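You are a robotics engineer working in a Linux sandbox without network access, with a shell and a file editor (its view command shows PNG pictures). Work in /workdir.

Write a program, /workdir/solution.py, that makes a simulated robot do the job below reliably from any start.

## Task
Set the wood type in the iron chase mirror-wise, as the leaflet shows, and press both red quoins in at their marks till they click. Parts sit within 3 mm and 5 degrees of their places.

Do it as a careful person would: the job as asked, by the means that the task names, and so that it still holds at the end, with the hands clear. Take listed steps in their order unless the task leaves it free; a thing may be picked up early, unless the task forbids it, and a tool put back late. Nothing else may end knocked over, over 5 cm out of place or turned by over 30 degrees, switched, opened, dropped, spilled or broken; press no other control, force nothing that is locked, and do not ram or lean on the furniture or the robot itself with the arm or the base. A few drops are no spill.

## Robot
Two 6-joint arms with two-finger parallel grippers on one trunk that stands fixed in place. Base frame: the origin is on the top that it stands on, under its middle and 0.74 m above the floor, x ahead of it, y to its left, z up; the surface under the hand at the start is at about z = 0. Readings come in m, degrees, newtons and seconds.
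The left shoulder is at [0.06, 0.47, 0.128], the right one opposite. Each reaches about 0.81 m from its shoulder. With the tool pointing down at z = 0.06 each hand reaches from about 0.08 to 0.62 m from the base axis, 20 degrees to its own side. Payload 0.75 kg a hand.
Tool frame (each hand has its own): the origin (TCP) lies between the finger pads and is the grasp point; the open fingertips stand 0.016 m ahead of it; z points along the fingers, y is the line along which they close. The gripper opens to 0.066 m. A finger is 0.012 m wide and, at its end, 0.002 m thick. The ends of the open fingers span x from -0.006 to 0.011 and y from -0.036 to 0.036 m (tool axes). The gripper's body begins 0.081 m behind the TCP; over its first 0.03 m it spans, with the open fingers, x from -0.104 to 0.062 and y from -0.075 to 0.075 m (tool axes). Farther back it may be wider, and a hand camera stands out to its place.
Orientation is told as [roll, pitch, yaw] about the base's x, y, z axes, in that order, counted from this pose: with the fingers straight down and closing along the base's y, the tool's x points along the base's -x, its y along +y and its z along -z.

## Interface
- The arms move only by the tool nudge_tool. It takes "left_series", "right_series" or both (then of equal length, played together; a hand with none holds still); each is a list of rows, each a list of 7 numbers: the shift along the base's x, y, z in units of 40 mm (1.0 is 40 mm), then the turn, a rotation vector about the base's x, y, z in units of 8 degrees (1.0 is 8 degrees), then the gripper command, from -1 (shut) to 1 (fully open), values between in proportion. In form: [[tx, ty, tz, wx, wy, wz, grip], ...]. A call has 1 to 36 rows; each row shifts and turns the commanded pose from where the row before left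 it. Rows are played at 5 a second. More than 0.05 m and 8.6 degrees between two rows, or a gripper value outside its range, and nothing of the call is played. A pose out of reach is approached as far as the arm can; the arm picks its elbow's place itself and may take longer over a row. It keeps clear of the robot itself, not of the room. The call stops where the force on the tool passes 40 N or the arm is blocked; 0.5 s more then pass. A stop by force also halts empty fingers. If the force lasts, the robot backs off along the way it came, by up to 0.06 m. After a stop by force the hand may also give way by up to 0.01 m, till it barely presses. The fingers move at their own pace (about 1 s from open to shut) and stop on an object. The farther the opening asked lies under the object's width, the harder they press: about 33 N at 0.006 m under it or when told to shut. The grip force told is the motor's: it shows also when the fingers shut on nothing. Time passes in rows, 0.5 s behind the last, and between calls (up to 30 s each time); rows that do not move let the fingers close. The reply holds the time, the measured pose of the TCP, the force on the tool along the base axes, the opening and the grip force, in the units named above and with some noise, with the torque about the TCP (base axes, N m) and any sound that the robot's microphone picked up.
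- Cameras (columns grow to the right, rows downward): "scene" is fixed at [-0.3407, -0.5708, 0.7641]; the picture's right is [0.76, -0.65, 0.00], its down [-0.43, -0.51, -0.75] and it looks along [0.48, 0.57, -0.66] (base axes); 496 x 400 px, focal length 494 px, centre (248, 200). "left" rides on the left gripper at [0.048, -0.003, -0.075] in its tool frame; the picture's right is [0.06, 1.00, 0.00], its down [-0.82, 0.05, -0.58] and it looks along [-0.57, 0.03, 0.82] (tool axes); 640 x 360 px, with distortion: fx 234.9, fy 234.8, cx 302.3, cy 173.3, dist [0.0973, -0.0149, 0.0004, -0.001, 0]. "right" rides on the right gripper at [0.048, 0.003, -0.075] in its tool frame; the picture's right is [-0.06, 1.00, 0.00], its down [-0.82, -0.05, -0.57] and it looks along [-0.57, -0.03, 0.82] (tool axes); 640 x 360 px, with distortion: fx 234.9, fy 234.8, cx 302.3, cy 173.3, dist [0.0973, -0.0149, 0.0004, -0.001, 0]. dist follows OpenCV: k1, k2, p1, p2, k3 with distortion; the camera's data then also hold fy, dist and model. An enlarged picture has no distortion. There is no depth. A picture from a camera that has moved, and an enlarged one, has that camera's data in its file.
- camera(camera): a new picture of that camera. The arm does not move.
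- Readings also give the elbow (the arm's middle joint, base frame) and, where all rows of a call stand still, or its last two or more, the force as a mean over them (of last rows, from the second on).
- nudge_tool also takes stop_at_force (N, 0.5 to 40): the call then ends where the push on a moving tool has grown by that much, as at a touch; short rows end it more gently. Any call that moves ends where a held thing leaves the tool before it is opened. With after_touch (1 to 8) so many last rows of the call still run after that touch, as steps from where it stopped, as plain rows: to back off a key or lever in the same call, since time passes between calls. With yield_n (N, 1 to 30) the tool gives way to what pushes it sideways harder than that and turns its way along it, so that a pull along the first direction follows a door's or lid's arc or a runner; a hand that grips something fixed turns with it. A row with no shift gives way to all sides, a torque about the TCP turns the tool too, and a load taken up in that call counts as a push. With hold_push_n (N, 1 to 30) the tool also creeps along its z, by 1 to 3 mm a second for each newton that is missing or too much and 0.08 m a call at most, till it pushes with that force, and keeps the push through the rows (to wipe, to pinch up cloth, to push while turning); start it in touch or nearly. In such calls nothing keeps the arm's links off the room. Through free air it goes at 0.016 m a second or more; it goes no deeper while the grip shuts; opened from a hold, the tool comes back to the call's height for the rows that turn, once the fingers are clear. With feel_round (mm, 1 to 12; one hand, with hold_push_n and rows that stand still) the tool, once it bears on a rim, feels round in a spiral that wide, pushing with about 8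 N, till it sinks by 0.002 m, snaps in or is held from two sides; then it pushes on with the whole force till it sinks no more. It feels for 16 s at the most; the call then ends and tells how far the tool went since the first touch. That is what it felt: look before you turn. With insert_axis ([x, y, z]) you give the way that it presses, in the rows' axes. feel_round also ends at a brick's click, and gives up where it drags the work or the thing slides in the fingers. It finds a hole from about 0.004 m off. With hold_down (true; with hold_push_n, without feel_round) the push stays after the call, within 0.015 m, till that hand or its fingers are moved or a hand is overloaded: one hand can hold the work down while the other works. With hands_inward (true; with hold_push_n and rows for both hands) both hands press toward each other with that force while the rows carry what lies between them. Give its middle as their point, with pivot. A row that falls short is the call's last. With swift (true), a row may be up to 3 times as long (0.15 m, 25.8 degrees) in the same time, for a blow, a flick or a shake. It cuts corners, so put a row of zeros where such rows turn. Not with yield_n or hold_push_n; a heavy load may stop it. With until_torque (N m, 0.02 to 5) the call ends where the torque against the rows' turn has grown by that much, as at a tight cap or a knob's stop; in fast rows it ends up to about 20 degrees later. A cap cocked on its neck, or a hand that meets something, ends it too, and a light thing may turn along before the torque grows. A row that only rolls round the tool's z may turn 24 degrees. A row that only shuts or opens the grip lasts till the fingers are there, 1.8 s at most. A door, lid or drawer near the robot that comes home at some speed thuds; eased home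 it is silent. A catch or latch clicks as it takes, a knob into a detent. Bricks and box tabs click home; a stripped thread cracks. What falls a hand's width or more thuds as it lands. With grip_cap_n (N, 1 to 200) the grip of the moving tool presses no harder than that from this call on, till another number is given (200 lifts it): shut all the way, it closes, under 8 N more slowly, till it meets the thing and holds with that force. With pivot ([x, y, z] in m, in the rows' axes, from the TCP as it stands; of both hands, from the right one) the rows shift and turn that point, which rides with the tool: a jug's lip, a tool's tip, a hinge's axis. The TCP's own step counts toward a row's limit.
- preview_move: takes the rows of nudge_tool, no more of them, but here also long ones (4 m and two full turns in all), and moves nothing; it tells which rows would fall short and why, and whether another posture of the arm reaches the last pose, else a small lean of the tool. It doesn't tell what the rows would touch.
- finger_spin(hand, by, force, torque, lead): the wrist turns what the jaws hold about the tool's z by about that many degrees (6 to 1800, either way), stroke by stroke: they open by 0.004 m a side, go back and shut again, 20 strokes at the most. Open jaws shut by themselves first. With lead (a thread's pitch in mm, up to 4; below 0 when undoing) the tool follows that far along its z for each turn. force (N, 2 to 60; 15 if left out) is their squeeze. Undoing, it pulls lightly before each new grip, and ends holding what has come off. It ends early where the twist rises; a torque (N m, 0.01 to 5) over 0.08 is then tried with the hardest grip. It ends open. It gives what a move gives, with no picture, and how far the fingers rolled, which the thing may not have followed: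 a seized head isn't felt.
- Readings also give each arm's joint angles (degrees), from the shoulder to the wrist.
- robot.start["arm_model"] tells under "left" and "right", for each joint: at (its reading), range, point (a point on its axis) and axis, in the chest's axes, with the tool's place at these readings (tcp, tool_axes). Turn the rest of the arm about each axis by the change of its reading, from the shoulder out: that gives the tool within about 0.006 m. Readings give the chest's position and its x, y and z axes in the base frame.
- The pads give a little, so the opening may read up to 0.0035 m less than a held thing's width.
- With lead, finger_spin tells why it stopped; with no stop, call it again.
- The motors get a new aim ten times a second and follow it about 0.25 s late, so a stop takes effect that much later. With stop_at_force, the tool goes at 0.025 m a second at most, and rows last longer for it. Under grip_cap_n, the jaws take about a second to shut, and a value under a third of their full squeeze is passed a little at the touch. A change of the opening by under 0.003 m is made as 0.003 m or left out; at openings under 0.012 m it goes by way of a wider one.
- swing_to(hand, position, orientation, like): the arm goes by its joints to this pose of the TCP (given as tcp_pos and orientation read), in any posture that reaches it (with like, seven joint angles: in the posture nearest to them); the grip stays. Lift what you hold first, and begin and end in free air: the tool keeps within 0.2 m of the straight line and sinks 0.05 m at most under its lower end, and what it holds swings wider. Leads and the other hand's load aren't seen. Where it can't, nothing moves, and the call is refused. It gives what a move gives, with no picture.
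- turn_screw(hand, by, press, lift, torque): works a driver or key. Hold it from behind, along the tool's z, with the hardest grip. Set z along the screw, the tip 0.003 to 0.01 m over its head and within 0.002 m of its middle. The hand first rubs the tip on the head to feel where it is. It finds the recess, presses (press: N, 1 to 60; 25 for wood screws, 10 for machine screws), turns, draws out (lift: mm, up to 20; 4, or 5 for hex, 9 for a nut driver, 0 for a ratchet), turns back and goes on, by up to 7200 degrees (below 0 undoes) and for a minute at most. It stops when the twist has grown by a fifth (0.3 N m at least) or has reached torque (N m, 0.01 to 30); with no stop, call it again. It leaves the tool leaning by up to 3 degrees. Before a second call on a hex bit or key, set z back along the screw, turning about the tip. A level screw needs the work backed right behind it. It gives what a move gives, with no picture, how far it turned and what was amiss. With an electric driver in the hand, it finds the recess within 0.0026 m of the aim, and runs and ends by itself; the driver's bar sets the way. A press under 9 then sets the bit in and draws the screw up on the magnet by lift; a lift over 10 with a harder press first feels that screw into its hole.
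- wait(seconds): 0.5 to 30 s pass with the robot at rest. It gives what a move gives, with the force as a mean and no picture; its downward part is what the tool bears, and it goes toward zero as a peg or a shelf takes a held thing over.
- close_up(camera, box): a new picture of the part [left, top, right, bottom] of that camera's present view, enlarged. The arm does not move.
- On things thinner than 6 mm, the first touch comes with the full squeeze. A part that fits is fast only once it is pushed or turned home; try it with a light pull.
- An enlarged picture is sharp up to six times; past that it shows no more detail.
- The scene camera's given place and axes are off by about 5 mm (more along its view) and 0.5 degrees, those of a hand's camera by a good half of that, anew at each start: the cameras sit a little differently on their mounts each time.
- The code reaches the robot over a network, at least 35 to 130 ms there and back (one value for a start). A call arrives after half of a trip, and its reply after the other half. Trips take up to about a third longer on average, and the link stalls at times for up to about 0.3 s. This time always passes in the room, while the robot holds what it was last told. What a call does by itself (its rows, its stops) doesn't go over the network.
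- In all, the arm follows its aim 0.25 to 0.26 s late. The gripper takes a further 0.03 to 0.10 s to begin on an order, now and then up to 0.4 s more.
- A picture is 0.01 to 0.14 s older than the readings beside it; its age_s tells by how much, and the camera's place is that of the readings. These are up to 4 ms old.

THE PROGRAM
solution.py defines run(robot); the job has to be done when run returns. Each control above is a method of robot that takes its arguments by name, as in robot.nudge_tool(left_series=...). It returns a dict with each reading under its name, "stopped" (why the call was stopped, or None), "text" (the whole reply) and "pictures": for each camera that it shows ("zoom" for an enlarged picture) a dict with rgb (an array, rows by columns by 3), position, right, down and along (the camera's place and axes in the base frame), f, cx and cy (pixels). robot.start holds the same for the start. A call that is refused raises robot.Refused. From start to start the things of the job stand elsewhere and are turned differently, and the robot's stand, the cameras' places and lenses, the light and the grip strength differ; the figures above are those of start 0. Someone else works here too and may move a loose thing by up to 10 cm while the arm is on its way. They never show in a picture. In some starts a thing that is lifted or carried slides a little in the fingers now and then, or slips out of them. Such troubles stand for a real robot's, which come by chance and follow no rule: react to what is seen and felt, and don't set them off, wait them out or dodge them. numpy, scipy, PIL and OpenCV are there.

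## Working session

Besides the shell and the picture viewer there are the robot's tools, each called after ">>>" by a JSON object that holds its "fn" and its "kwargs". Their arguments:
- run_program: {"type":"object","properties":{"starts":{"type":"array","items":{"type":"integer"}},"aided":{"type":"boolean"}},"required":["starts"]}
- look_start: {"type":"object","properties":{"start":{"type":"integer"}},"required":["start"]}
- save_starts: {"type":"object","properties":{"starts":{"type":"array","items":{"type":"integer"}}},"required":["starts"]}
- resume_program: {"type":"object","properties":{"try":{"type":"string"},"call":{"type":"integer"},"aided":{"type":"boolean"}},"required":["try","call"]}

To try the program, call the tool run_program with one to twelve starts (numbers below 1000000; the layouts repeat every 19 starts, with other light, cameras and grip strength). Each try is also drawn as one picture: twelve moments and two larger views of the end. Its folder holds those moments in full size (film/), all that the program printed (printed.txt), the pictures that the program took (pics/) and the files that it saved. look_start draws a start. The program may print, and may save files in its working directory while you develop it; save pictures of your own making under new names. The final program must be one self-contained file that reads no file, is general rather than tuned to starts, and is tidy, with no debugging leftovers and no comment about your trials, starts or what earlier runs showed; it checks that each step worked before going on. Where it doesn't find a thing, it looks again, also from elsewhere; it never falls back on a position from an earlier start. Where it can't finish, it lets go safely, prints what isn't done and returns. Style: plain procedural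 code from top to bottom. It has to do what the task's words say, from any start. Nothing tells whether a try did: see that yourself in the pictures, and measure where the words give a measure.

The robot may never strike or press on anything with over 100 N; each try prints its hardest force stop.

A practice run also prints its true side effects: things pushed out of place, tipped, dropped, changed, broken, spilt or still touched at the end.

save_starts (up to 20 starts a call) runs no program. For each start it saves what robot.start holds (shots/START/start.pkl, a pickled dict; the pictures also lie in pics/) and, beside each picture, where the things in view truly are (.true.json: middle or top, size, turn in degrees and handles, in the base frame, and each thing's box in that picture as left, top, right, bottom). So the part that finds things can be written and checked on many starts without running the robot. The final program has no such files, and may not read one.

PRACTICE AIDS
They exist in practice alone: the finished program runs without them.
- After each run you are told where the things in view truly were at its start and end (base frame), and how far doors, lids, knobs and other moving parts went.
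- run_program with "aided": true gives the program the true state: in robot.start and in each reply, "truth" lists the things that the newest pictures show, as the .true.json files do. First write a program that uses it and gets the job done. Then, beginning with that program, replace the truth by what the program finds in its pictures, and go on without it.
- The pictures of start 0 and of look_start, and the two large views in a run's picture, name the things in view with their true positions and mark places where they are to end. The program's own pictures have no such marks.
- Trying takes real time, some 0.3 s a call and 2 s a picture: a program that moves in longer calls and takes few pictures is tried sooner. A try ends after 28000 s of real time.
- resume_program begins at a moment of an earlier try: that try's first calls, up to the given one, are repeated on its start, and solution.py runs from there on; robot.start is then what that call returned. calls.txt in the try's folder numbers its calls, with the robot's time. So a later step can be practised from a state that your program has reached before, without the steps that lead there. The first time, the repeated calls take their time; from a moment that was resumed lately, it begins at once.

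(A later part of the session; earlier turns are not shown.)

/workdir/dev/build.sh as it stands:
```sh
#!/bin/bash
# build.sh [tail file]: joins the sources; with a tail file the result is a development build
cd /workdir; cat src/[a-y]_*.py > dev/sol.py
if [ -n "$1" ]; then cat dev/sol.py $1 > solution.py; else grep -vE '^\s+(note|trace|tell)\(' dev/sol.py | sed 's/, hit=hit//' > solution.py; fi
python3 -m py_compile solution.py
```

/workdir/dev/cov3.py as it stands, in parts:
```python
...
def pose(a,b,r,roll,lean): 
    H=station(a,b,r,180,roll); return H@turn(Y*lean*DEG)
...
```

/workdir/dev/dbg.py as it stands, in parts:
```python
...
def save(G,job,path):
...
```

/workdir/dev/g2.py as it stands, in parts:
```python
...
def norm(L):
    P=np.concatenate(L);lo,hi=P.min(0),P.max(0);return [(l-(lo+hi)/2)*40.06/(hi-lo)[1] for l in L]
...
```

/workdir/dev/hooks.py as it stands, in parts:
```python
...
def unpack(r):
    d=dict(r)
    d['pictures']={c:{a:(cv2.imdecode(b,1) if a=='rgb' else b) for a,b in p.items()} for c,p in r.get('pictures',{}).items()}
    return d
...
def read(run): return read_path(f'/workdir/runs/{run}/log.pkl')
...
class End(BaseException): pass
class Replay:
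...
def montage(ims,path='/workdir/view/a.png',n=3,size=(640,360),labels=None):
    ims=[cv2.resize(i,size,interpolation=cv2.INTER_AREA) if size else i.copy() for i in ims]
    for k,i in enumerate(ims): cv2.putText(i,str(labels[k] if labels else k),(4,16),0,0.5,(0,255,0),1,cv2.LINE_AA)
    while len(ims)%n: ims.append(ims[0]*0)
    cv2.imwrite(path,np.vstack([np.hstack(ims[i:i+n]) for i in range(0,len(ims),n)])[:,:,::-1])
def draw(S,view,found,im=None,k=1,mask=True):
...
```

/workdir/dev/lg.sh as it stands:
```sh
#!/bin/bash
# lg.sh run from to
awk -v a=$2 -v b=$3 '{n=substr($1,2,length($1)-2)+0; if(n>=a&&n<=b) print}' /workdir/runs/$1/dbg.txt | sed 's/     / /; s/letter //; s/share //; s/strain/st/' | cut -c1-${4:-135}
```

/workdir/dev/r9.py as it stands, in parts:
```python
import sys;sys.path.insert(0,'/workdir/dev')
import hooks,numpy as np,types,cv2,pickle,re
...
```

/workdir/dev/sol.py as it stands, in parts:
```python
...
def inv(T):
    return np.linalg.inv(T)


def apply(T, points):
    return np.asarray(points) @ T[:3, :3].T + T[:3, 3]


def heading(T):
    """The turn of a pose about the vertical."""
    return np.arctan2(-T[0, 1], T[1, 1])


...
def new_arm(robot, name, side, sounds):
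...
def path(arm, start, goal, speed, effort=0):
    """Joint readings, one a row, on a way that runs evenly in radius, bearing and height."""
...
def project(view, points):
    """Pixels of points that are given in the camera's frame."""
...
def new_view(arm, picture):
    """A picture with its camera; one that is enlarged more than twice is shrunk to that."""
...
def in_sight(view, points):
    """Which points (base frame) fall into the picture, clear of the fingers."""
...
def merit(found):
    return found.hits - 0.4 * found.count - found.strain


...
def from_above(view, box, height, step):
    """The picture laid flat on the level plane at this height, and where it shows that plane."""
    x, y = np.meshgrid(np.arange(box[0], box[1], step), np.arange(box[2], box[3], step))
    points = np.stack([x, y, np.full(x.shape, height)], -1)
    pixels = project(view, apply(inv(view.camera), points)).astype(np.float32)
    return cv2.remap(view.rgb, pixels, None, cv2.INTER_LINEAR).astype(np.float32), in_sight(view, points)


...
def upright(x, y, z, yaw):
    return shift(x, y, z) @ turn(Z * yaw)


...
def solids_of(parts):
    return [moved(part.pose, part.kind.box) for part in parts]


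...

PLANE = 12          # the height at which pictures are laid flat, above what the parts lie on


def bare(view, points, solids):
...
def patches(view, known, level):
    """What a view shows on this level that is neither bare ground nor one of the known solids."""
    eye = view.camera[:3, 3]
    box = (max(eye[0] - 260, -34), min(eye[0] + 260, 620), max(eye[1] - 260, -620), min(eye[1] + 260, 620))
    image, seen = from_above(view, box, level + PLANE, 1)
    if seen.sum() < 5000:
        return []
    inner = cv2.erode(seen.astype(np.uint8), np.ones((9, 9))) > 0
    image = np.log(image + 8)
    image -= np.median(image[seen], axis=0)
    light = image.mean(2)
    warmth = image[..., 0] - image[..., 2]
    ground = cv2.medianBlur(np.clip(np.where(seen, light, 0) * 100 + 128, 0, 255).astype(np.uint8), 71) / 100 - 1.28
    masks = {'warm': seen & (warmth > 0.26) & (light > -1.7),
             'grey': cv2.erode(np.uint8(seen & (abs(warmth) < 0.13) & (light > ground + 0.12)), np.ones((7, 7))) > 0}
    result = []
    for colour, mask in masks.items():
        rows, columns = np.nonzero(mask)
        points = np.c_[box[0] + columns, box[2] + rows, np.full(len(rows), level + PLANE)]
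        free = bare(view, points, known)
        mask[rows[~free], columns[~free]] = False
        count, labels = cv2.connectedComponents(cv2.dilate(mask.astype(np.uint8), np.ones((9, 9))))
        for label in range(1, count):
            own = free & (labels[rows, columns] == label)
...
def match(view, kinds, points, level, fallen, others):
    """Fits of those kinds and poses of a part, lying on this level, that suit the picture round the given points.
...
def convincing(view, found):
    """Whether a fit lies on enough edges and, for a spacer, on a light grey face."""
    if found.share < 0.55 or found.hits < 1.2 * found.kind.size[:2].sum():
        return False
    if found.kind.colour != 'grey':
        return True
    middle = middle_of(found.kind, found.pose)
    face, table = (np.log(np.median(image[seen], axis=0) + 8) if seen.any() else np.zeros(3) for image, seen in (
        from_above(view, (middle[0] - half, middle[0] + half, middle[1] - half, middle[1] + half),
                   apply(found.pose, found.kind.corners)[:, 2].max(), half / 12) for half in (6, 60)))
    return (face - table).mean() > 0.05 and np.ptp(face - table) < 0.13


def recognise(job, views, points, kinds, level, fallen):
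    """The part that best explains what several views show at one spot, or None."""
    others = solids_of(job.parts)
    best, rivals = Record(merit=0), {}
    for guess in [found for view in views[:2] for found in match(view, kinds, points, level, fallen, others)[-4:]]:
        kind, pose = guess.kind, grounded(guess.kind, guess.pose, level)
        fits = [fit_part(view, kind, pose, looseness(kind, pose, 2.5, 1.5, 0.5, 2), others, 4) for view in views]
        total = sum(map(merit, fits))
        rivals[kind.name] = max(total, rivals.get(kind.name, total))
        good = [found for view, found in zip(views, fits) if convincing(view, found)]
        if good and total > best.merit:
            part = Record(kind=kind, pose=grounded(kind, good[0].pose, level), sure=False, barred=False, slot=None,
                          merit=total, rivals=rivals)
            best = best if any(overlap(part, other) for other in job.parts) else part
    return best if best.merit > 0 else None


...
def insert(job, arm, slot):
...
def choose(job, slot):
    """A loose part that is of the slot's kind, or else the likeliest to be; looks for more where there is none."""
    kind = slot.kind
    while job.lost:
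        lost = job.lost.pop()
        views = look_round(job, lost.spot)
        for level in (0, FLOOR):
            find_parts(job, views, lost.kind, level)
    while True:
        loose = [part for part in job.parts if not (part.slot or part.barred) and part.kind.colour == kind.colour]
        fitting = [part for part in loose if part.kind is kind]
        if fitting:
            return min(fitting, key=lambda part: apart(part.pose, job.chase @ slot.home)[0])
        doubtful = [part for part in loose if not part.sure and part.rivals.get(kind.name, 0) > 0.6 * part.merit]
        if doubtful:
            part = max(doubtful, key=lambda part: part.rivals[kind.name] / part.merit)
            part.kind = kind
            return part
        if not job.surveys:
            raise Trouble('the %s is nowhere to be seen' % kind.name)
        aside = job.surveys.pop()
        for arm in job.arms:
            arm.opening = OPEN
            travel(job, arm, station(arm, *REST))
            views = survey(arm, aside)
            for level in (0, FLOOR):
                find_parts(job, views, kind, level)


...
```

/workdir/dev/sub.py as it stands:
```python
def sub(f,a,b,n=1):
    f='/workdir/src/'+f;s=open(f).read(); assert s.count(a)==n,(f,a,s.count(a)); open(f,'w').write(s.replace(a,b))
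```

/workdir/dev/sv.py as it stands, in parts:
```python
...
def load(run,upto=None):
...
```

```bash
cd /workdir; cat > dev/r12.py <<'E'
import sys;sys.path.insert(0,'/workdir/dev')
import hooks,numpy as np,types,cv2,pickle,re
import sol as S
run=sys.argv[1];spot=np.array([float(sys.argv[2]),float(sys.argv[3])])
R=hooks.Replay(run);J=[]
def stop(job): J.append(job);raise hooks.End('ok')
S.set_forme=stop
rec=S.recognise;ims=[];lab=[]
def recognise(job,views,points,kinds,level,fallen):
    p=rec(job,views,points,kinds,level,fallen)
    if np.linalg.norm(points.mean(0)[:2]-spot)<45:
        print('at',points.mean(0),len(points),len(views),'->',p and (p.kind.name,p.pose[:3,3],S.heading(p.pose)/S.DEG,p.merit,{k:round(v) for k,v in p.rivals.items()}))
        for v in views:
            ms=S.match(v,kinds,points,level,fallen,S.solids_of(job.parts))
            print('   view',v.arm.name,v.camera[:3,3],[(m.kind.name,round(S.merit(m)),round(m.share,2)) for m in ms[-6:]])
            uv=S.project(v,S.apply(S.inv(v.camera),points.mean(0)[None]))[0].astype(int)
            im=hooks.draw(S,v,ms[-1] if ms else None,k=4);im=cv2.copyMakeBorder(im,300,300,300,300,0)
            ims.append(im[uv[1]*4+100:uv[1]*4+500,uv[0]*4+100:uv[0]*4+500]);lab.append(ms[-1].kind.name)
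    return p
S.recognise=recognise
try: S.run(R)
except hooks.End as e: print(run,R.n,e)
if ims: hooks.montage(ims,size=(400,400),labels=lab)
for p in J[0].parts: print(p.kind.name,p.pose[:2,3].round(),round(p.merit),{k.replace('letter ',''):round(v) for k,v in p.rivals.items()})
E
python3 dev/r12.py 031_start3004 137 297
```

```text
at [139.51 301.59  12.  ] 2256 3 -> ('letter R', array([139.29, 297.18,   0.26]), np.float64(-142.66337289668922), np.float64(161.17897572696043), {'letter E': 0, 'letter R': 161, 'letter I': 51})
   view left [152.38 339.79 273.19] [('letter T', -2, np.float64(0.4)), ('letter T', -2, np.float64(0.4)), ('letter E', 5, np.float64(0.43)), ('letter R', 6, np.float64(0.46)), ('letter I', 41, np.float64(0.55)), ('letter I', 42, np.float64(0.55))]
   view left [206.97 402.51 273.68] [('letter N', -1, np.float64(0.4)), ('letter E', 20, np.float64(0.45)), ('letter E', 25, np.float64(0.47)), ('letter I', 31, np.float64(0.5)), ('letter I', 31, np.float64(0.5)), ('letter R', 33, np.float64(0.48))]
   view left [ 26.68 237.12 273.43] [('letter S', 64, np.float64(0.58)), ('letter I', 85, np.float64(0.74)), ('letter I', 86, np.float64(0.74)), ('letter P', 88, np.float64(0.65)), ('letter R', 122, np.float64(0.7)), ('letter P', 127, np.float64(0.76))]
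031_start3004 112 ok
letter R [ 164. -331.] 358 {'R': 358, 'O': 205, 'N': 119}
letter E [ 235. -385.] 353 {'P': 158, 'I': 114, 'E': 353}
letter R [139. 297.] 161 {'E': 0, 'R': 161, 'I': 51}
letter T [  97. -186.] 332 {'I': 0, 'E': 27, 'T': 332}
quoin [ 460. -146.] 287 {'quoin': 287}
letter K [ 312. -385.] 470 {'I': 179, 'N': 158, 'K': 470}
quoin [410. -48.] 353 {'quoin': 353}
letter P [ 450. -219.] 498 {'R': 302, 'P': 498}
letter T [481. 176.] 306 {'E': 89, 'P': 96, 'T': 306, 'I': 87, 'R': 92}
thick reglet [ 383. -316.] 687 {'thin reglet': 325, 'thick reglet': 687}
letter I [242. 254.] 305 {'N': 97, 'I': 305, 'E': 21, 'R': 49}
letter N [126.  -8.] 440 {'K': 185, 'N': 440}
letter S [ 321. -298.] 440 {'O': 201, 'S': 440, 'R': 142, 'P': 233}
letter & [483. -11.] 551 {'N': 51, 'K': 189, 'O': 125, '&': 551, 'R': 147}
letter O [325. 287.] 497 {'R': 298, 'N': 273, 'O': 497}
letter S [179. 160.] 378 {'P': 124, 'S': 378, 'O': 45}
thin reglet [368. 193.] 829 {'thick reglet': 420, 'thin reglet': 829, 'T': -104}
wide spacer [453.  77.] 227 {'narrow spacer': 67, 'wide spacer': 227}
```

View /workdir/view/a.png

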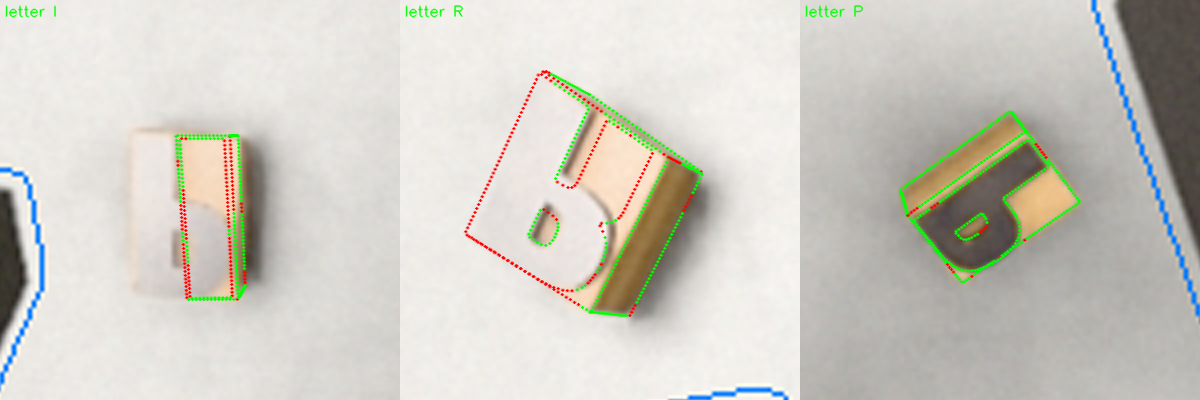

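```bash
cd /workdir; grep -H -E " (identify|second|grip|place) " runs/03[01]_*/dbg.txt | awk '{for(i=1;i<=NF;i++) if($i=="share"){s=$(i+1)}; if (s<0.70 && $0 ~ /share/) print}' | cut -c6-130 | awk '{print}' | sort -k2,2 -s | head -70; cat dev/r6.py; cat dev/mf.py
```

```text
030_start2001/dbg.txt:[631]     grip quoin share 0.66 n 274 strain 0.0 | moved 0.0 0.0 0.1 -0.0 -0.1 0.0 | grip -0.5 -0.1 13.
030_start2001/dbg.txt:[656]     grip quoin share 0.68 n 258 strain 0.4 | moved -0.2 0.0 0.3 -0.2 0.6 -0.0 | grip -0.5 0.0 10.
030_start2001/dbg.txt:[677]     grip quoin share 0.59 n 290 strain 2.3 | moved 0.1 0.0 -2.1 0.0 0.9 -0.1 | grip -2.0 -0.1 15.
030_start2003/dbg.txt:[630]     grip quoin share 0.63 n 276 strain 0.3 | moved -0.5 0.1 0.3 0.1 0.5 -0.0 | grip 0.2 -0.1 14.5
030_start2003/dbg.txt:[663]     grip quoin share 0.66 n 280 strain 0.0 | moved 0.1 0.0 0.1 0.0 -0.1 -0.0 | grip 1.1 -0.1 16.0
030_start2004/dbg.txt:[704]     grip quoin share 0.66 n 258 strain 0.4 | moved -0.5 0.1 0.2 0.1 -0.1 0.3 | grip -0.2 -0.1 12.
030_start2004/dbg.txt:[724]     grip quoin share 0.65 n 271 strain 0.0 | moved 0.0 0.0 0.1 0.0 -0.2 -0.0 | grip 0.3 -0.1 13.7
030_start2004/dbg.txt:[771]     grip quoin share 0.63 n 271 strain 0.0 | moved 0.1 -0.0 0.1 0.1 -0.1 -0.0 | grip 0.7 -0.1 14.
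030_start2005/dbg.txt:[702]     grip quoin share 0.66 n 268 strain 1.5 | moved -1.6 0.1 0.1 -0.2 0.6 -0.2 | grip 2.2 -0.1 14.
030_start2005/dbg.txt:[704]     grip quoin share 0.68 n 268 strain 0.1 | moved 0.1 0.0 0.3 0.1 -0.0 0.0 | grip 2.0 -0.1 14.0 
030_start2006/dbg.txt:[780]     grip quoin share 0.66 n 279 strain 0.2 | moved -0.3 0.0 0.4 -0.0 0.5 0.0 | grip -0.9 -0.0 13.
030_start2007/dbg.txt:[585]     grip thick reglet share 0.69 n 220 strain 1.2 | moved -1.1 0.1 0.1 0.0 -0.5 0.1 | grip 2.8 -0
030_start2008/dbg.txt:[628]     grip quoin share 0.60 n 287 strain 1.9 | moved 1.9 0.1 0.3 0.1 0.6 0.0 | grip -2.1 -0.1 12.9 
030_start2009/dbg.txt:[649]     grip quoin share 0.69 n 271 strain 0.0 | moved 0.0 0.0 -0.0 0.1 -0.2 0.0 | grip 0.1 -0.0 13.5
030_start2010/dbg.txt:[344]     grip narrow spacer share 0.64 n 136 strain 0.5 | moved 0.7 -0.0 0.1 -0.1 0.7 -0.1 | grip 0.2 
030_start2010/dbg.txt:[577]     grip thick reglet share 0.66 n 226 strain 2.2 | moved -5.5 0.2 -0.3 -0.2 -5.5 -0.1 | grip 5.4
031_start3001/dbg.txt:[691]     grip quoin share 0.69 n 279 strain 0.3 | moved -0.2 -0.0 0.1 0.1 0.6 0.1 | grip -0.6 0.0 14.3
031_start3005/dbg.txt:[651]     grip quoin share 0.69 n 274 strain 0.6 | moved -0.9 -0.1 0.3 0.1 0.6 0.0 | grip 0.4 0.1 13.8 
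031_start3005/dbg.txt:[653]     grip quoin share 0.69 n 273 strain 0.1 | moved 0.1 0.0 0.1 0.0 -0.2 -0.1 | grip 0.3 0.1 13.7 
031_start3006/dbg.txt:[286]     grip thin reglet share 0.66 n 187 strain 2.4 | moved -0.6 0.3 0.1 -0.4 -0.7 0.0 | grip -1.2 0
031_start3006/dbg.txt:[288]     grip thin reglet share 0.67 n 189 strain 1.1 | moved -0.1 0.0 0.1 -0.3 0.1 0.1 | grip -1.3 0.
031_start3006/dbg.txt:[645]     grip quoin share 0.60 n 238 strain 0.0 | moved 0.0 -0.0 0.0 -0.0 -0.0 -0.0 | grip 0.0 0.0 10.
031_start3009/dbg.txt:[311]     grip thin reglet share 0.59 n 193 strain 3.6 | moved -0.1 0.6 -0.1 0.1 1.1 0.1 | grip -0.2 0.
031_start3009/dbg.txt:[313]     grip thin reglet share 0.53 n 195 strain 0.9 | moved -0.3 0.1 -0.1 0.3 -0.5 -0.0 | grip -0.5 
031_start3009/dbg.txt:[783]     grip quoin share 0.63 n 280 strain 0.0 | moved 0.1 0.0 0.2 0.0 -0.1 -0.0 | grip -1.2 0.0 13.5
031_start3009/dbg.txt:[806]     grip quoin share 0.57 n 273 strain 0.3 | moved -0.2 -0.0 0.2 0.2 0.7 0.0 | grip 0.9 0.0 14.5 
031_start3009/dbg.txt:[808]     grip quoin share 0.68 n 274 strain 0.3 | moved 0.1 0.0 0.0 0.2 -0.4 -0.2 | grip 0.8 0.0 14.5 
031_start3010/dbg.txt:[601]     grip quoin share 0.66 n 274 strain 0.5 | moved 0.8 0.0 0.4 0.1 0.5 0.2 | grip 0.1 -0.0 14.5 -
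031_start3010/dbg.txt:[603]     grip quoin share 0.63 n 275 strain 0.0 | moved 0.0 0.0 0.1 0.1 -0.1 0.0 | grip 0.0 -0.0 14.4 
031_start3010/dbg.txt:[631]     grip quoin share 0.66 n 289 strain 0.0 | moved 0.1 0.0 0.2 0.0 -0.1 -0.0 | grip -3.1 -0.1 13.
030_start1043/dbg.txt:[361]     identify letter I share 0.00 n 257 strain 0.0 | 195.0 356.0 -0.0 0.0 0.0 -73.5
030_start2001/dbg.txt:[562]     identify quoin share 0.00 n 53 strain 0.0 | 439.9 -45.6 22.0 36.9 -104.9 -104.9
030_start2002/dbg.txt:[358]     identify letter S share 0.00 n 171 strain 0.0 | 268.6 -241.6 21.0 -8.7 -123.1 123.1
030_start2004/dbg.txt:[437]     identify letter N share 0.00 n 185 strain 0.0 | 226.3 -300.6 21.0 -8.9 123.0 -123.0
030_start2006/dbg.txt:[418]     identify letter I share 0.00 n 256 strain 0.0 | 369.0 -282.0 0.0 0.0 0.0 -57.2
030_start2007/dbg.txt:[238]     identify letter O share 0.00 n 183 strain 0.0 | 155.0 -56.5 21.0 90.0 0.0 0.0
030_start2009/dbg.txt:[726]     identify quoin share 0.59 n 338 strain 1.0 | 58.2 -117.4 -0.7 0.7 0.1 -154.4
031_start3005/dbg.txt:[141]     identify narrow spacer share 0.00 n 147 strain 0.0 | 336.0 245.0 0.0 0.0 0.0 -73.5
031_start3006/dbg.txt:[139]     identify narrow spacer share 0.00 n 151 strain 0.0 | 449.0 139.0 -0.0 -0.0 -0.0 -139.0
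031_start3006/dbg.txt:[599]     identify quoin share 0.66 n 282 strain 0.7 | 293.9 254.1 -0.9 -0.0 0.0 91.5
030_start1043/dbg.txt:[556]     place letter T share 0.65 n 325 strain 6.8 | -11.0 30.6 0.9 0.5 -0.1 -90.4
030_start1043/dbg.txt:[580]     place thick reglet share 0.52 n 250 strain 5.9 | -46.4 -0.8 0.7 0.4 -0.0 -90.3
030_start1043/dbg.txt:[580]     place thick reglet share 0.53 n 249 strain 6.5 | -46.5 -1.4 0.9 0.5 0.2 -90.3
030_start1043/dbg.txt:[750]     place letter T share 0.63 n 328 strain 6.5 | -10.9 30.6 0.9 0.3 -0.4 -90.1
030_start2001/dbg.txt:[307]     place letter S share 0.69 n 319 strain 5.4 | 39.8 11.6 0.7 0.6 -0.1 -90.0
030_start2001/dbg.txt:[307]     place letter O share 0.69 n 285 strain 3.7 | 39.9 -42.1 0.5 0.6 -0.2 -89.7
030_start2001/dbg.txt:[433]     place letter I share 0.45 n 142 strain 1.2 | -17.6 -20.4 0.4 -0.0 0.0 -90.2
030_start2001/dbg.txt:[522]     place letter T share 0.67 n 327 strain 5.6 | -10.8 30.5 0.8 0.3 -0.4 -90.1
030_start2001/dbg.txt:[696]     place letter T share 0.65 n 244 strain 6.8 | -10.5 30.5 0.8 0.6 -0.4 -90.2
030_start2001/dbg.txt:[696]     place letter N share 0.68 n 379 strain 6.6 | -10.3 2.0 0.2 0.8 -0.8 -89.9
030_start2002/dbg.txt:[325]     place letter T share 0.63 n 225 strain 6.0 | 40.2 -14.7 0.6 0.4 -0.8 -90.0
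030_start2002/dbg.txt:[325]     place letter P share 0.59 n 258 strain 8.3 | 40.0 -72.0 0.9 0.4 -0.7 -89.6
030_start2002/dbg.txt:[638]     place thick reglet share 0.67 n 274 strain 2.8 | -41.4 0.8 -0.5 -0.1 0.2 -90.0
030_start2002/dbg.txt:[796]     place letter T share 0.67 n 234 strain 5.2 | 40.2 -14.8 0.5 0.4 -0.7 -90.0
030_start2002/dbg.txt:[796]     place letter P share 0.64 n 265 strain 6.1 | 40.2 -72.1 0.7 0.3 -0.6 -90.3
030_start2003/dbg.txt:[306]     place letter T share 0.69 n 243 strain 0.9 | 40.0 -14.1 0.1 0.3 -0.2 -90.0
030_start2003/dbg.txt:[306]     place letter P share 0.62 n 244 strain 4.9 | 39.8 -71.9 0.7 0.2 -0.5 -90.1
030_start2003/dbg.txt:[533]     place letter T share 0.64 n 327 strain 4.3 | -10.7 30.6 0.7 0.1 -0.4 -90.1
030_start2003/dbg.txt:[588]     place thick reglet share 0.65 n 306 strain 2.6 | -45.8 -0.8 0.2 0.5 0.1 -89.7
030_start2003/dbg.txt:[682]     place letter T share 0.69 n 284 strain 2.9 | 40.5 -14.1 0.2 0.5 -0.6 -89.9
030_start2003/dbg.txt:[684]     place letter T share 0.60 n 279 strain 5.3 | -10.5 30.7 0.7 0.3 -0.6 -90.4
030_start2003/dbg.txt:[684]     place letter N share 0.68 n 359 strain 5.2 | -10.4 2.2 0.2 0.8 -0.5 -89.9
030_start2004/dbg.txt:[284]     place letter P share 0.50 n 279 strain 0.8 | 32.9 -71.1 0.2 -0.0 -0.1 -90.2
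030_start2004/dbg.txt:[586]     place letter P share 0.51 n 329 strain 0.8 | -18.7 -70.7 -0.0 -0.1 0.3 -90.0
030_start2004/dbg.txt:[791]     place letter N share 0.69 n 376 strain 2.1 | -10.3 2.2 -0.0 0.5 -0.4 -90.1
030_start2005/dbg.txt:[301]     place letter & share 0.64 n 368 strain 15.9 | 39.1 67.9 1.3 0.9 0.3 -89.9
030_start2005/dbg.txt:[301]     place letter S share 0.61 n 277 strain 12.6 | 39.0 11.3 1.2 0.6 -0.2 -89.7
030_start2005/dbg.txt:[301]     place letter T share 0.64 n 243 strain 1.8 | 37.8 -14.4 -0.5 0.1 0.1 -90.0
030_start2005/dbg.txt:[301]     place letter O share 0.69 n 283 strain 8.4 | 39.3 -42.1 0.6 0.9 -0.5 -90.0
030_start2005/dbg.txt:[301]     place letter P share 0.69 n 286 strain 11.7 | 39.1 -72.0 1.1 0.3 -0.8 -90.0
import glob,re,collections,numpy as np,sys
D=collections.defaultdict(list)
for f in sorted(glob.glob('/workdir/runs/%s*/dbg.txt'%sys.argv[1])):
    for l in open(f):
        m=re.match(r'\[(\d+)\]\s+(\w+) (.*?) ?share ([\d.]+) n (\d+)',l)
        if m:
            k=m[3];k='letter' if 'letter' in k else 'spacer' if 'spacer' in k else 'reglet' if 'reglet' in k else k
            D[m[2],k].append((float(m[4]),int(m[5]),f.split('/')[3][:3]+'_'+f.split('start')[1].split('/')[0]+':'+m[1]))
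for k,v in sorted(D.items()):
    s=np.array([x[0] for x in v]);print(k,len(v),np.round(np.percentile(s,[1,5,25,50]),2),sorted(v)[:4])
import sys,cv2,glob,numpy as np
run=sys.argv[1];ims=[];labs=[]
for a in sys.argv[2:]:
    for f in sorted(glob.glob(f'/workdir/runs/{run}/fit/{int(a):04d}_*')):
        ims.append(cv2.imread(f)[:,:,::-1].copy());labs.append(f.split('/')[-1][:-4])
import hooks
hooks.montage(ims,n=2 if len(ims)>1 else 1,size=(800,450) if len(ims)>1 else (1280,720),labels=labs)
```

```bash
cd /workdir; dev/lg.sh 031_start3005 137 160 150; echo; dev/lg.sh 031_start3006 135 158 150; python3 - <<'E'
import sys;sys.path.insert(0,'dev')
import hooks,numpy as np
ims=[];lab=[]
for run,ns in (('031_start3005',(140,141)),('031_start3006',(138,139))):
    L=hooks.read(run)
    for n in ns:
        r=hooks.unpack(L[n][2])
        for c,p in r['pictures'].items(): ims.append(p['rgb']);lab.append(f'{run} {n} {c}')
hooks.montage(ims,n=2,labels=lab)
E
```

```text
[137] place & 0.82 n 416 st 2.4 | 30.6 67.9 0.1 -0.2 0.0 -89.8
[137] wide spacer 342.0 255.2 0.1 -0.0 -0.4 24.7 left cost 0.8 grip 0.0 0.0 7.5 0.0 0.0 180.0  t 728
[141] identify narrow spacer 0.00 n 147 st 0.0 | 336.0 245.0 0.0 0.0 0.0 -73.5
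[141] !! Trouble: the wide spacer is not where it was
[155] wide spacer 357.5 347.4 0.1 0.1 -0.3 28.2 left cost 0.2 grip 0.0 0.0 7.5 0.0 0.0 180.0  t 765
[158] identify wide spacer 0.94 n 210 st 0.4 | 358.1 347.2 -1.1 0.4 -0.1 -151.8
[160] second wide spacer 0.89 n 210 st 0.1 | 358.2 347.2 -1.1 0.5 -0.2 -151.8

[135] place & 0.84 n 416 st 1.1 | 33.3 68.0 0.2 -0.3 0.0 -89.8
[135] wide spacer 462.7 139.3 0.3 -1.1 0.2 135.8 left cost 0.0 grip 0.0 0.0 7.5 0.0 0.0 180.0  t 722
[139] identify narrow spacer 0.00 n 151 st 0.0 | 449.0 139.0 -0.0 -0.0 -0.0 -139.0
[139] !! Trouble: the wide spacer is not where it was
[152] wide spacer 486.4 88.2 0.1 -0.2 -0.4 -44.6 left cost 0.6 grip 0.0 0.0 7.9 -15.7 0.0 179.3  t 755
[155] identify wide spacer 0.85 n 210 st 0.2 | 487.2 87.8 -0.2 -0.1 -0.5 -44.0
[157] second wide spacer 0.83 n 210 st 0.5 | 487.0 88.1 -0.2 -0.0 -0.4 -43.9
```

View /workdir/view/a.png

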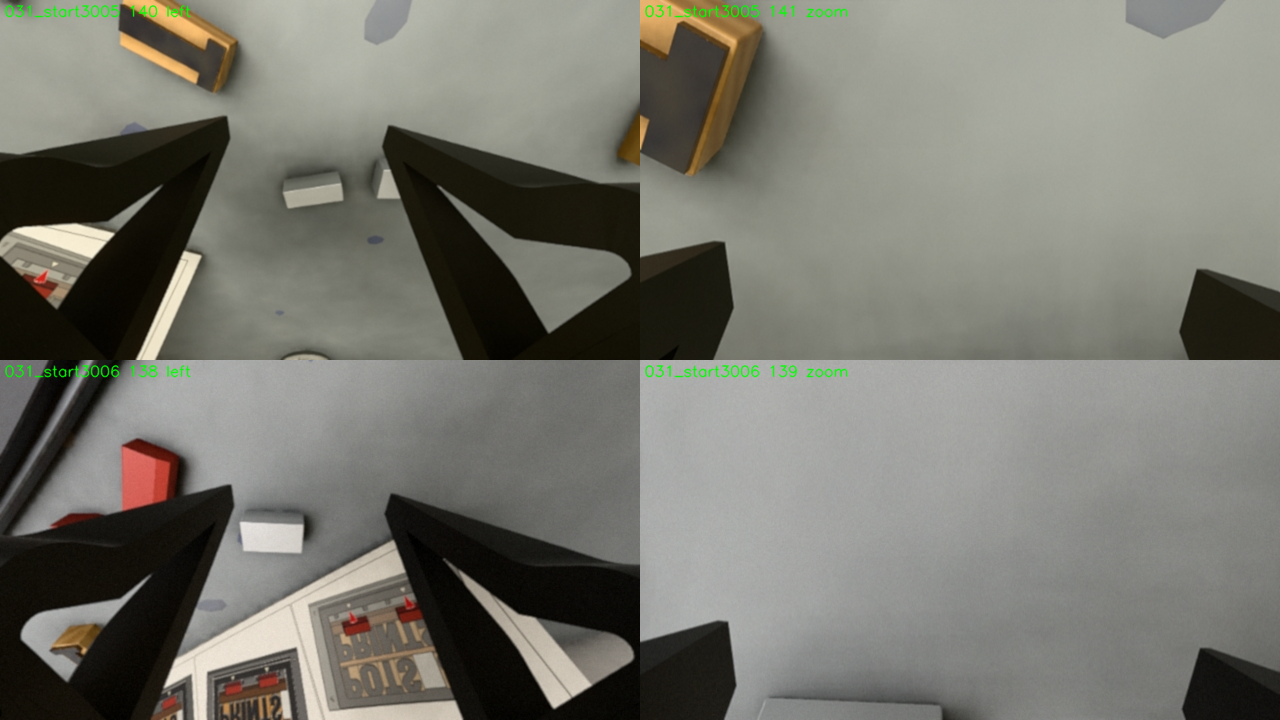

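```bash
cd /workdir; cat > dev/r13.py <<'E'
import glob,sys,ast,collections
want=collections.Counter(['&','S','S','T','T','O','P','P','N','I','R','E','K','wide spacer','narrow spacer','thin reglet','thick reglet','quoin','quoin'])
for f in sorted(sum((glob.glob('/workdir/runs/%s*/dbg.txt'%a) for a in sys.argv[1:]),[])):
    for l in open(f):
        if '] [(' in l:
            L=ast.literal_eval(l.split('] ',1)[1]);got=collections.Counter(x[0] for x in L)
            print(f.split('/')[3],'missing',dict(want-got),'extra',[x for x in L if x[0] in got-want]);break
E
python3 dev/r13.py 029 030 031
```

```text
029_start1003 missing {} extra []
029_start1008 missing {} extra []
029_start1012 missing {} extra []
029_start1016 missing {} extra []
029_start1021 missing {} extra []
029_start1025 missing {} extra []
029_start1030 missing {} extra []
029_start1034 missing {} extra []
029_start1039 missing {} extra []
030_start1043 missing {} extra []
030_start2001 missing {} extra []
030_start2002 missing {} extra []
030_start2003 missing {} extra []
030_start2004 missing {} extra []
030_start2005 missing {} extra []
030_start2006 missing {} extra []
030_start2007 missing {} extra []
030_start2008 missing {} extra []
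030_start2009 missing {} extra []
030_start2010 missing {} extra []
030_start2011 missing {} extra [('thin reglet', 292, 524), ('thin reglet', 600, -619)]
031_start1043 missing {} extra []
031_start3001 missing {} extra []
031_start3002 missing {} extra []
031_start3003 missing {} extra []
031_start3004 missing {'P': 1, 'narrow spacer': 1} extra [('R', 164, -331), ('R', 139, 297)]
031_start3005 missing {} extra []
031_start3006 missing {} extra []
031_start3007 missing {} extra []
031_start3008 missing {} extra []
031_start3009 missing {} extra []
031_start3010 missing {} extra []
031_start38 missing {} extra []
```

```bash
cd /workdir; python3 - <<'E'
import sys;sys.path.insert(0,'dev')
import hooks,numpy as np
ims=[];lab=[]
L=hooks.read('031_start3004')
for n in range(1,45):
    r=hooks.unpack(L[n][2])
    if L[n][0]=='camera' and 'left' in r['pictures']: ims.append(r['pictures']['left']['rgb']);lab.append(n)
hooks.montage(ims[:12],n=3,size=(520,292),labels=lab)
E
python3 dev/r12.py 031_start3004 129 97 >/tmp/o.txt; head -12 /tmp/o.txt | cut -c1-300; cp view/a.png view/b.png; python3 - <<'E'
import sys;sys.path.insert(0,'/workdir/dev')
import hooks,numpy as np
ims=[];lab=[]
L=hooks.read('031_start3004')
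for n in range(1,45):
    r=hooks.unpack(L[n][2])
    if L[n][0]=='camera' and 'left' in r['pictures']: ims.append(r['pictures']['left']['rgb']);lab.append(n)
hooks.montage(ims[:12],n=3,size=(520,292),labels=lab)
E
```

```text
031_start3004 112 ok
letter R [ 164. -331.] 358 {'R': 358, 'O': 205, 'N': 119}
letter E [ 235. -385.] 353 {'P': 158, 'I': 114, 'E': 353}
letter R [139. 297.] 161 {'E': 0, 'R': 161, 'I': 51}
letter T [  97. -186.] 332 {'I': 0, 'E': 27, 'T': 332}
quoin [ 460. -146.] 287 {'quoin': 287}
letter K [ 312. -385.] 470 {'I': 179, 'N': 158, 'K': 470}
quoin [410. -48.] 353 {'quoin': 353}
letter P [ 450. -219.] 498 {'R': 302, 'P': 498}
letter T [481. 176.] 306 {'E': 89, 'P': 96, 'T': 306, 'I': 87, 'R': 92}
thick reglet [ 383. -316.] 687 {'thin reglet': 325, 'thick reglet': 687}
letter I [242. 254.] 305 {'N': 97, 'I': 305, 'E': 21, 'R': 49}
```

View /workdir/view/a.png

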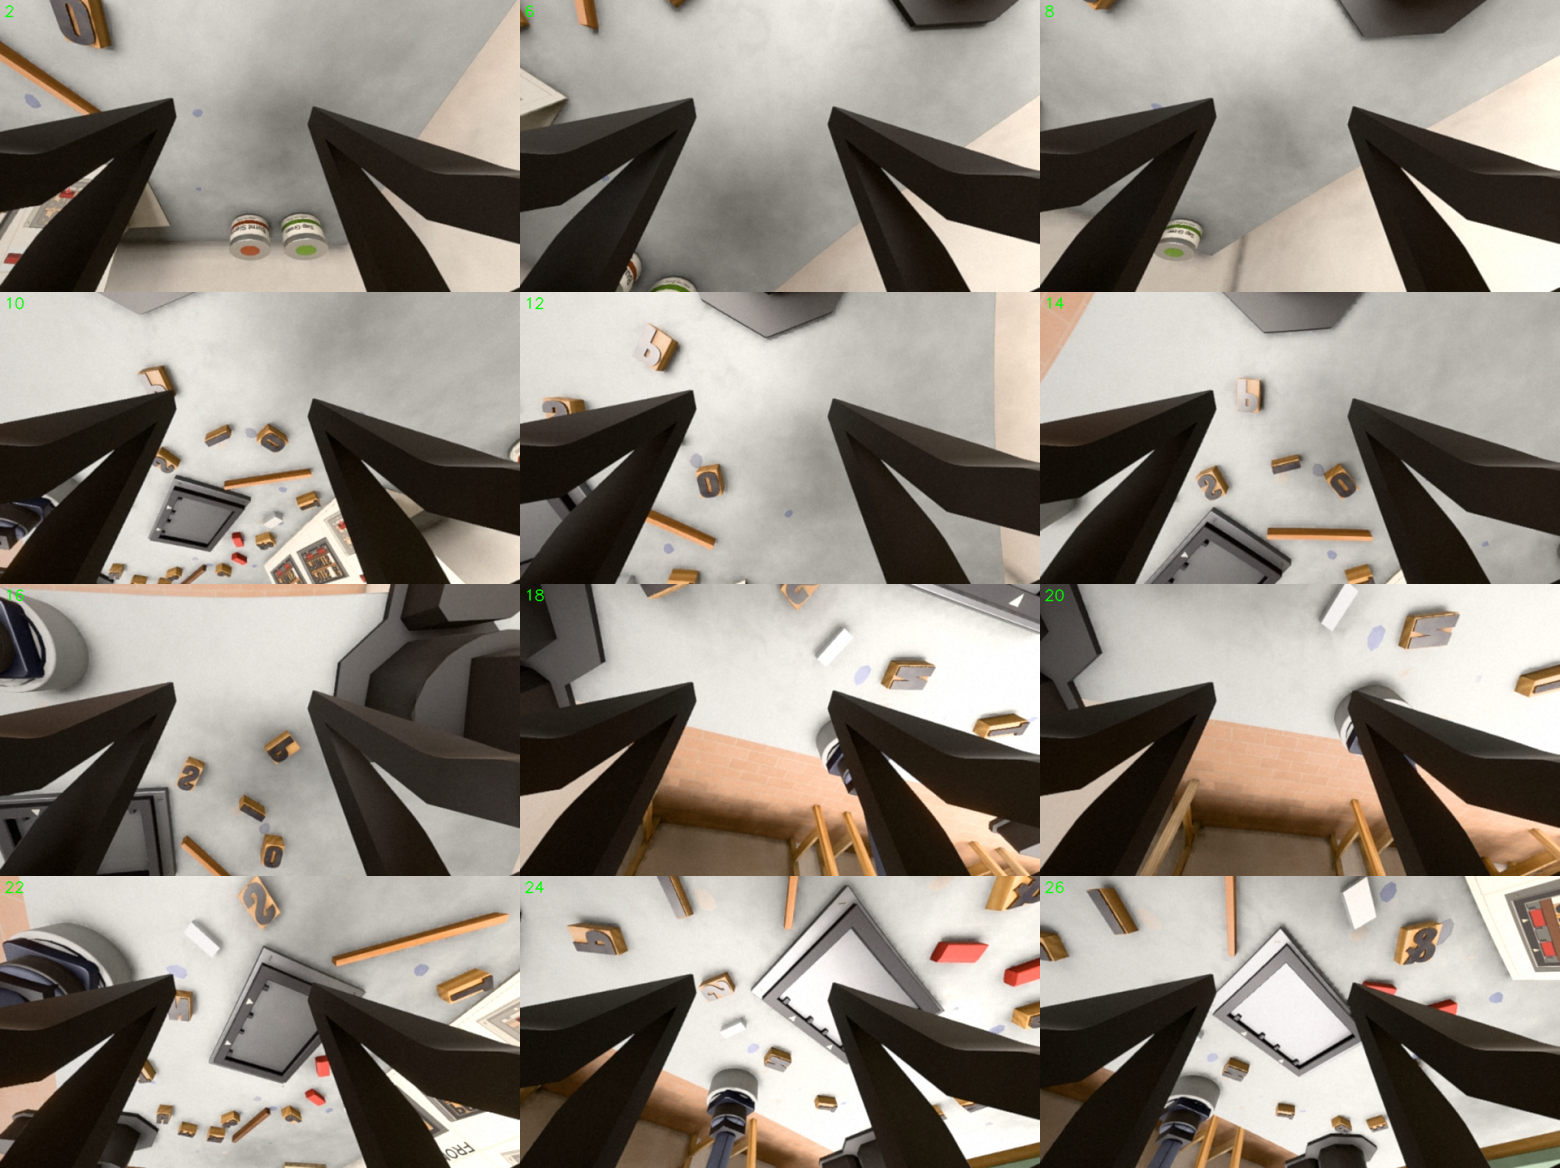

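```bash
cd /workdir; cat > dev/r14.py <<'E'
import sys;sys.path.insert(0,'/workdir/dev')
import hooks,numpy as np,types,cv2,pickle,re,glob,os
import sol as S
out=[]
for d in sorted(sum((glob.glob('/workdir/runs/%s*'%a) for a in sys.argv[1:]),[])):
    run=d.split('/')[-1]
    if not os.path.exists(d+'/bearings.pkl'): continue
    B=pickle.load(open(d+'/bearings.pkl','rb'));L=hooks.read(run)
    R=types.SimpleNamespace(start=hooks.unpack(L[0][2]))
    arms={n:S.new_arm(R,n,s,[]) for n,s in (('left',1),('right',-1))}
    for n,a in arms.items(): a.mount,a.offset=B['arms'][n]
    parts=[(k,p) for k,p in B['parts'] if 'spacer' in k]
    if run=='031_start3004': parts.append(('narrow spacer',S.upright(130.9,97.5,0,-109.4*S.DEG)))
    rows={k:[] for k,p in parts}
    for n in range(3,80):
        if L[n][0]!='camera': continue
        r=hooks.unpack(L[n][2]);c=L[n][1]['camera'];v=S.new_view(arms[c],r['pictures'][c])
        for k,p in parts:
            m=p[:3,3]
            if abs(m[:2]-v.camera[:2,3]).max()>250 or not S.in_sight(v,S.apply(p,np.array([(x,y,16) for x in(-8,8) for y in (-20,20)]))).all(): continue
            face,table=(np.median(im[s],axis=0).mean() for im,s in (S.from_above(v,(m[0]-h,m[0]+h,m[1]-h,m[1]+h),16,h/12) for h in (5,40)))
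            rows[k].append((round(table),round(np.log((face+8)/(table+8)),2)));out.append((table,face))
    print(run,' | '.join(k[:4]+' '+' '.join('%d:%.2f'%x for x in v) for k,v in rows.items()),flush=True)
np.save('/tmp/sp.npy',np.array(out))
E
python3 dev/r14.py 030 031
```

```text
030_start1043 narr 192:0.26 171:0.34 175:0.33 | wide 170:0.38 136:0.42 160:0.37 160:0.38
030_start2001 narr 175:0.24 153:0.27 141:0.36 | wide 116:0.42 117:0.39 135:0.44 125:0.42 163:0.36
030_start2002 narr 230:0.10 222:0.13 182:0.31 230:0.10 231:0.09 229:0.10 | wide 218:0.15 225:0.12 168:0.39 167:0.31
030_start2003 wide 221:0.10 220:0.09 214:0.13 218:0.12 193:0.14 | narr 166:0.28 177:0.29 146:0.30 170:0.30 184:0.29 175:0.30 152:0.31
030_start2004 wide 196:0.22 172:0.30 168:0.29 212:0.16 213:0.17 | narr 176:0.31 180:0.29 176:0.29
030_start2005 narr 235:0.08 212:0.18 210:0.18 | wide 248:0.03 209:0.17 240:0.06
030_start2006 narr 204:0.12 194:0.21 197:0.18 206:0.20 | wide 206:0.11 206:0.15 194:0.21 190:0.28
030_start2007 narr 194:0.18 185:0.19 204:0.19 207:0.18 187:0.25 177:0.27 194:0.24 194:0.22 | wide 192:0.24 180:0.28 153:0.38 194:0.24 169:0.25
030_start2008 wide 161:0.44 135:0.42 123:0.44 134:0.39 135:0.51 142:0.47 | narr 169:0.40 189:0.29 187:0.30 135:0.36
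030_start2009 wide 143:0.44 107:0.40 144:0.42 | narr 166:0.33 171:0.34 152:0.33 182:0.28 193:0.27
030_start2010 wide 164:0.28 218:0.12 213:0.12 | narr 192:0.20 191:0.20 187:0.28
030_start2011 wide 138:0.44 137:0.43 150:0.48 159:0.44 188:0.29 | narr 186:0.30 170:0.36 155:0.42 184:0.31
031_start1043 narr 191:0.27 172:0.34 176:0.33 | wide 170:0.38 136:0.42 147:0.43 161:0.37 160:0.38
031_start3001 wide 169:0.36 157:0.36 152:0.41 | narr 161:0.39 164:0.39 142:0.45 164:0.34 168:0.34
031_start3002 wide 168:0.38 165:0.37 122:0.23 140:0.31 | narr 179:0.29 171:0.30 175:0.29
031_start3003 narr 210:0.09 184:0.20 208:0.15 202:0.21 | wide 159:0.31 152:0.34 162:0.36 179:0.32
031_start3004 wide 194:0.24 199:0.19 205:0.18 183:0.22 | narr 239:0.06 227:0.07 240:0.05 223:0.13
031_start3005 narr 157:0.45 143:0.37 132:0.39 128:0.41 152:0.47 151:0.45 | wide 157:0.41 137:0.43 134:0.47 160:0.43 152:0.49
031_start3006 wide 144:0.42 154:0.40 152:0.40 | narr 174:0.32 163:0.33 164:0.31
031_start3007 narr 217:0.15 192:0.24 181:0.32 | wide 244:0.04 210:0.18 176:0.28 224:0.12 210:0.18 219:0.13
031_start3008 wide 149:0.37 168:0.36 175:0.35 164:0.33 199:0.24 | narr 199:0.21 180:0.24 163:0.31
031_start3009 narr 222:0.13 197:0.24 150:0.24 201:0.20 213:0.17 240:0.06 | wide 184:0.28 178:0.26 124:0.40 124:0.31
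031_start3010 wide 215:0.12 232:0.09 210:0.18 207:0.18 195:0.21 | narr 155:0.26 173:0.26 186:0.30 171:0.35 184:0.31 170:0.34
031_start38 wide 178:0.35 159:0.33 155:0.24 153:0.31 | narr 205:0.21 215:0.16 215:0.16
```

```bash
cd /workdir; cp -r src src_v6; python3 - <<'E'
import sys;sys.path.insert(0,'dev')
from sub import sub
sub('e_parts.py','''PLANE = 12          # the height at which pictures are laid flat, above what the parts lie on
''','''PLANE = 12          # the height at which pictures are laid flat, above what the parts lie on
WHITE = np.log(255 + 8)         # where glare makes the ground nearly this light, a spacer can be but little lighter
''')
sub('e_parts.py','''    image -= np.median(image[seen], axis=0)
    light = image.mean(2)
''','''    usual = np.median(image[seen], axis=0)
    image -= usual
    light = image.mean(2)
''')
sub('e_parts.py','''    masks = {'warm': seen & (warmth > 0.26) & (light > -1.7),
             'grey': cv2.erode(np.uint8(seen & (abs(warmth) < 0.13) & (light > ground + 0.12)), np.ones((7, 7))) > 0}
''','''    lighter = light > ground + np.clip((WHITE - usual.mean() - ground) / 2, 0.025, 0.12)
    masks = {'warm': seen & (warmth > 0.26) & (light > -1.7),
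             'grey': cv2.erode(np.uint8(seen & lighter & (abs(warmth) < 0.13)), np.ones((7, 7))) > 0}
''')
sub('e_parts.py','''    return (face - table).mean() > 0.05 and np.ptp''','''    return (face - table).mean() > np.clip((WHITE - table.mean()) / 3, 0.015, 0.05) and np.ptp''')
sub('e_parts.py','''[found for view in views[:2] for found in match''','''[found for view in views for found in match''')
sub('i_run.py','''        doubtful = [part for part in loose if not part.sure and part.rivals.get(kind.name, 0) > 0.6 * part.merit]
        if doubtful:
            part = max(doubtful, key=lambda part: part.rivals[kind.name] / part.merit)
            part.kind = kind
            return part
''','''        doubtful = [(max(part.rivals.get(kind.name, 0), 1) / part.merit, part) for part in loose
                    if not part.sure and part.kind.long == kind.long and part.pose[2, 2] > 0.9]
        likeness, part = max(doubtful, key=lambda one: one[0], default=(0, None))
        if likeness > 0.3 * len(job.surveys):
            part.kind = kind
            return part
''')
E
dev/build.sh dev/t4.py; cat > dev/r9.py <<'E'
import sys;sys.path.insert(0,'/workdir/dev')
import hooks,numpy as np,types,cv2,pickle,re,collections,time
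import sol as S
cv2.setNumThreads(1)
want=collections.Counter(['&','S','S','T','T','O','P','P','N','I','R','E','K','wide spacer','narrow spacer','thin reglet','thick reglet','quoin','quoin'])
for run in sys.argv[1:]:
    R=hooks.Replay(run);J=[];t=time.time()
    def stop(job): J.append(job);raise hooks.End('ok')
    S.set_forme=stop
    try: S.run(R)
    except hooks.End as e: print(run,R.n,e,end=' ')
    if J:
        job=J[0];L=[(p.kind.name.replace('letter ',''),*p.pose[:2,3].round().astype(int).tolist(),round(p.merit)) for p in job.parts];got=collections.Counter(x[0] for x in L)
        print('%.0fs'%(time.time()-t),'missing',dict(want-got),'extra',[x for x in L if x[0] in got-want],'weakest',sorted(L,key=lambda x:x[3])[:2],flush=True)
E
export OMP_NUM_THREADS=1 OPENBLAS_NUM_THREADS=1
(python3 dev/r9.py 031_start3004 031_start3007 031_start3009 031_start3010 031_start3003 031_start3001 >/tmp/a1.txt 2>&1 &
python3 dev/r9.py 030_start2002 030_start2003 030_start2005 030_start2010 030_start2011 030_start2006 >/tmp/a2.txt 2>&1 ; wait); cat /tmp/a1.txt /tmp/a2.txt
```

```text
Still running in the background as job /tmp/bash_jobs.1000/34f21f4f3208 (pid 11076).
```

```bash
cat /tmp/bash_jobs.1000/34f21f4f3208/std*
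```

```text
031_start3004 112 ok 92s missing {} extra [] weakest [('narrow spacer', 132, 97, 99), ('wide spacer', 453, 77, 227)]
031_start3007 112 ok 95s missing {} extra [] weakest [('wide spacer', 235, 275, 197), ('narrow spacer', 336, 386, 211)]
031_start3009 112 ok 107s missing {} extra [] weakest [('I', 157, 15, 148), ('narrow spacer', 237, 247, 193)]
031_start3010 112 ok 97s missing {} extra [] weakest [('narrow spacer', 396, 186, 197), ('quoin', 408, -100, 224)]
031_start3003 112 ok 98s missing {} extra [] weakest [('narrow spacer', 78, 214, 202), ('wide spacer', 331, 284, 250)]
031_start3001 112 ok 96s missing {} extra [] weakest [('narrow spacer', 227, 205, 189), ('quoin', 450, 134, 194)]
030_start2002 112 ok 95s missing {} extra [] weakest [('narrow spacer', 239, 248, 183), ('I', 158, 15, 216)]
030_start2003 112 ok 89s missing {} extra [] weakest [('narrow spacer', 395, 185, 189), ('wide spacer', 36, 272, 209)]
030_start2005 112 ok 102s missing {} extra [] weakest [('wide spacer', 124, 213, 161), ('narrow spacer', 256, 389, 176)]
030_start2010 112 ok 79s missing {} extra [] weakest [('wide spacer', -1, -108, 199), ('narrow spacer', 196, 210, 214)]
030_start2011 112 ok 127s missing {} extra [('thin reglet', 292, 524, 569), ('thin reglet', 600, -619, 69)] weakest [('thin reglet', 600, -619, 69), ('narrow spacer', 299, 293, 207)]
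030_start2006 112 ok 83s missing {} extra [] weakest [('narrow spacer', 79, 51, 195), ('wide spacer', 76, -29, 217)]
```

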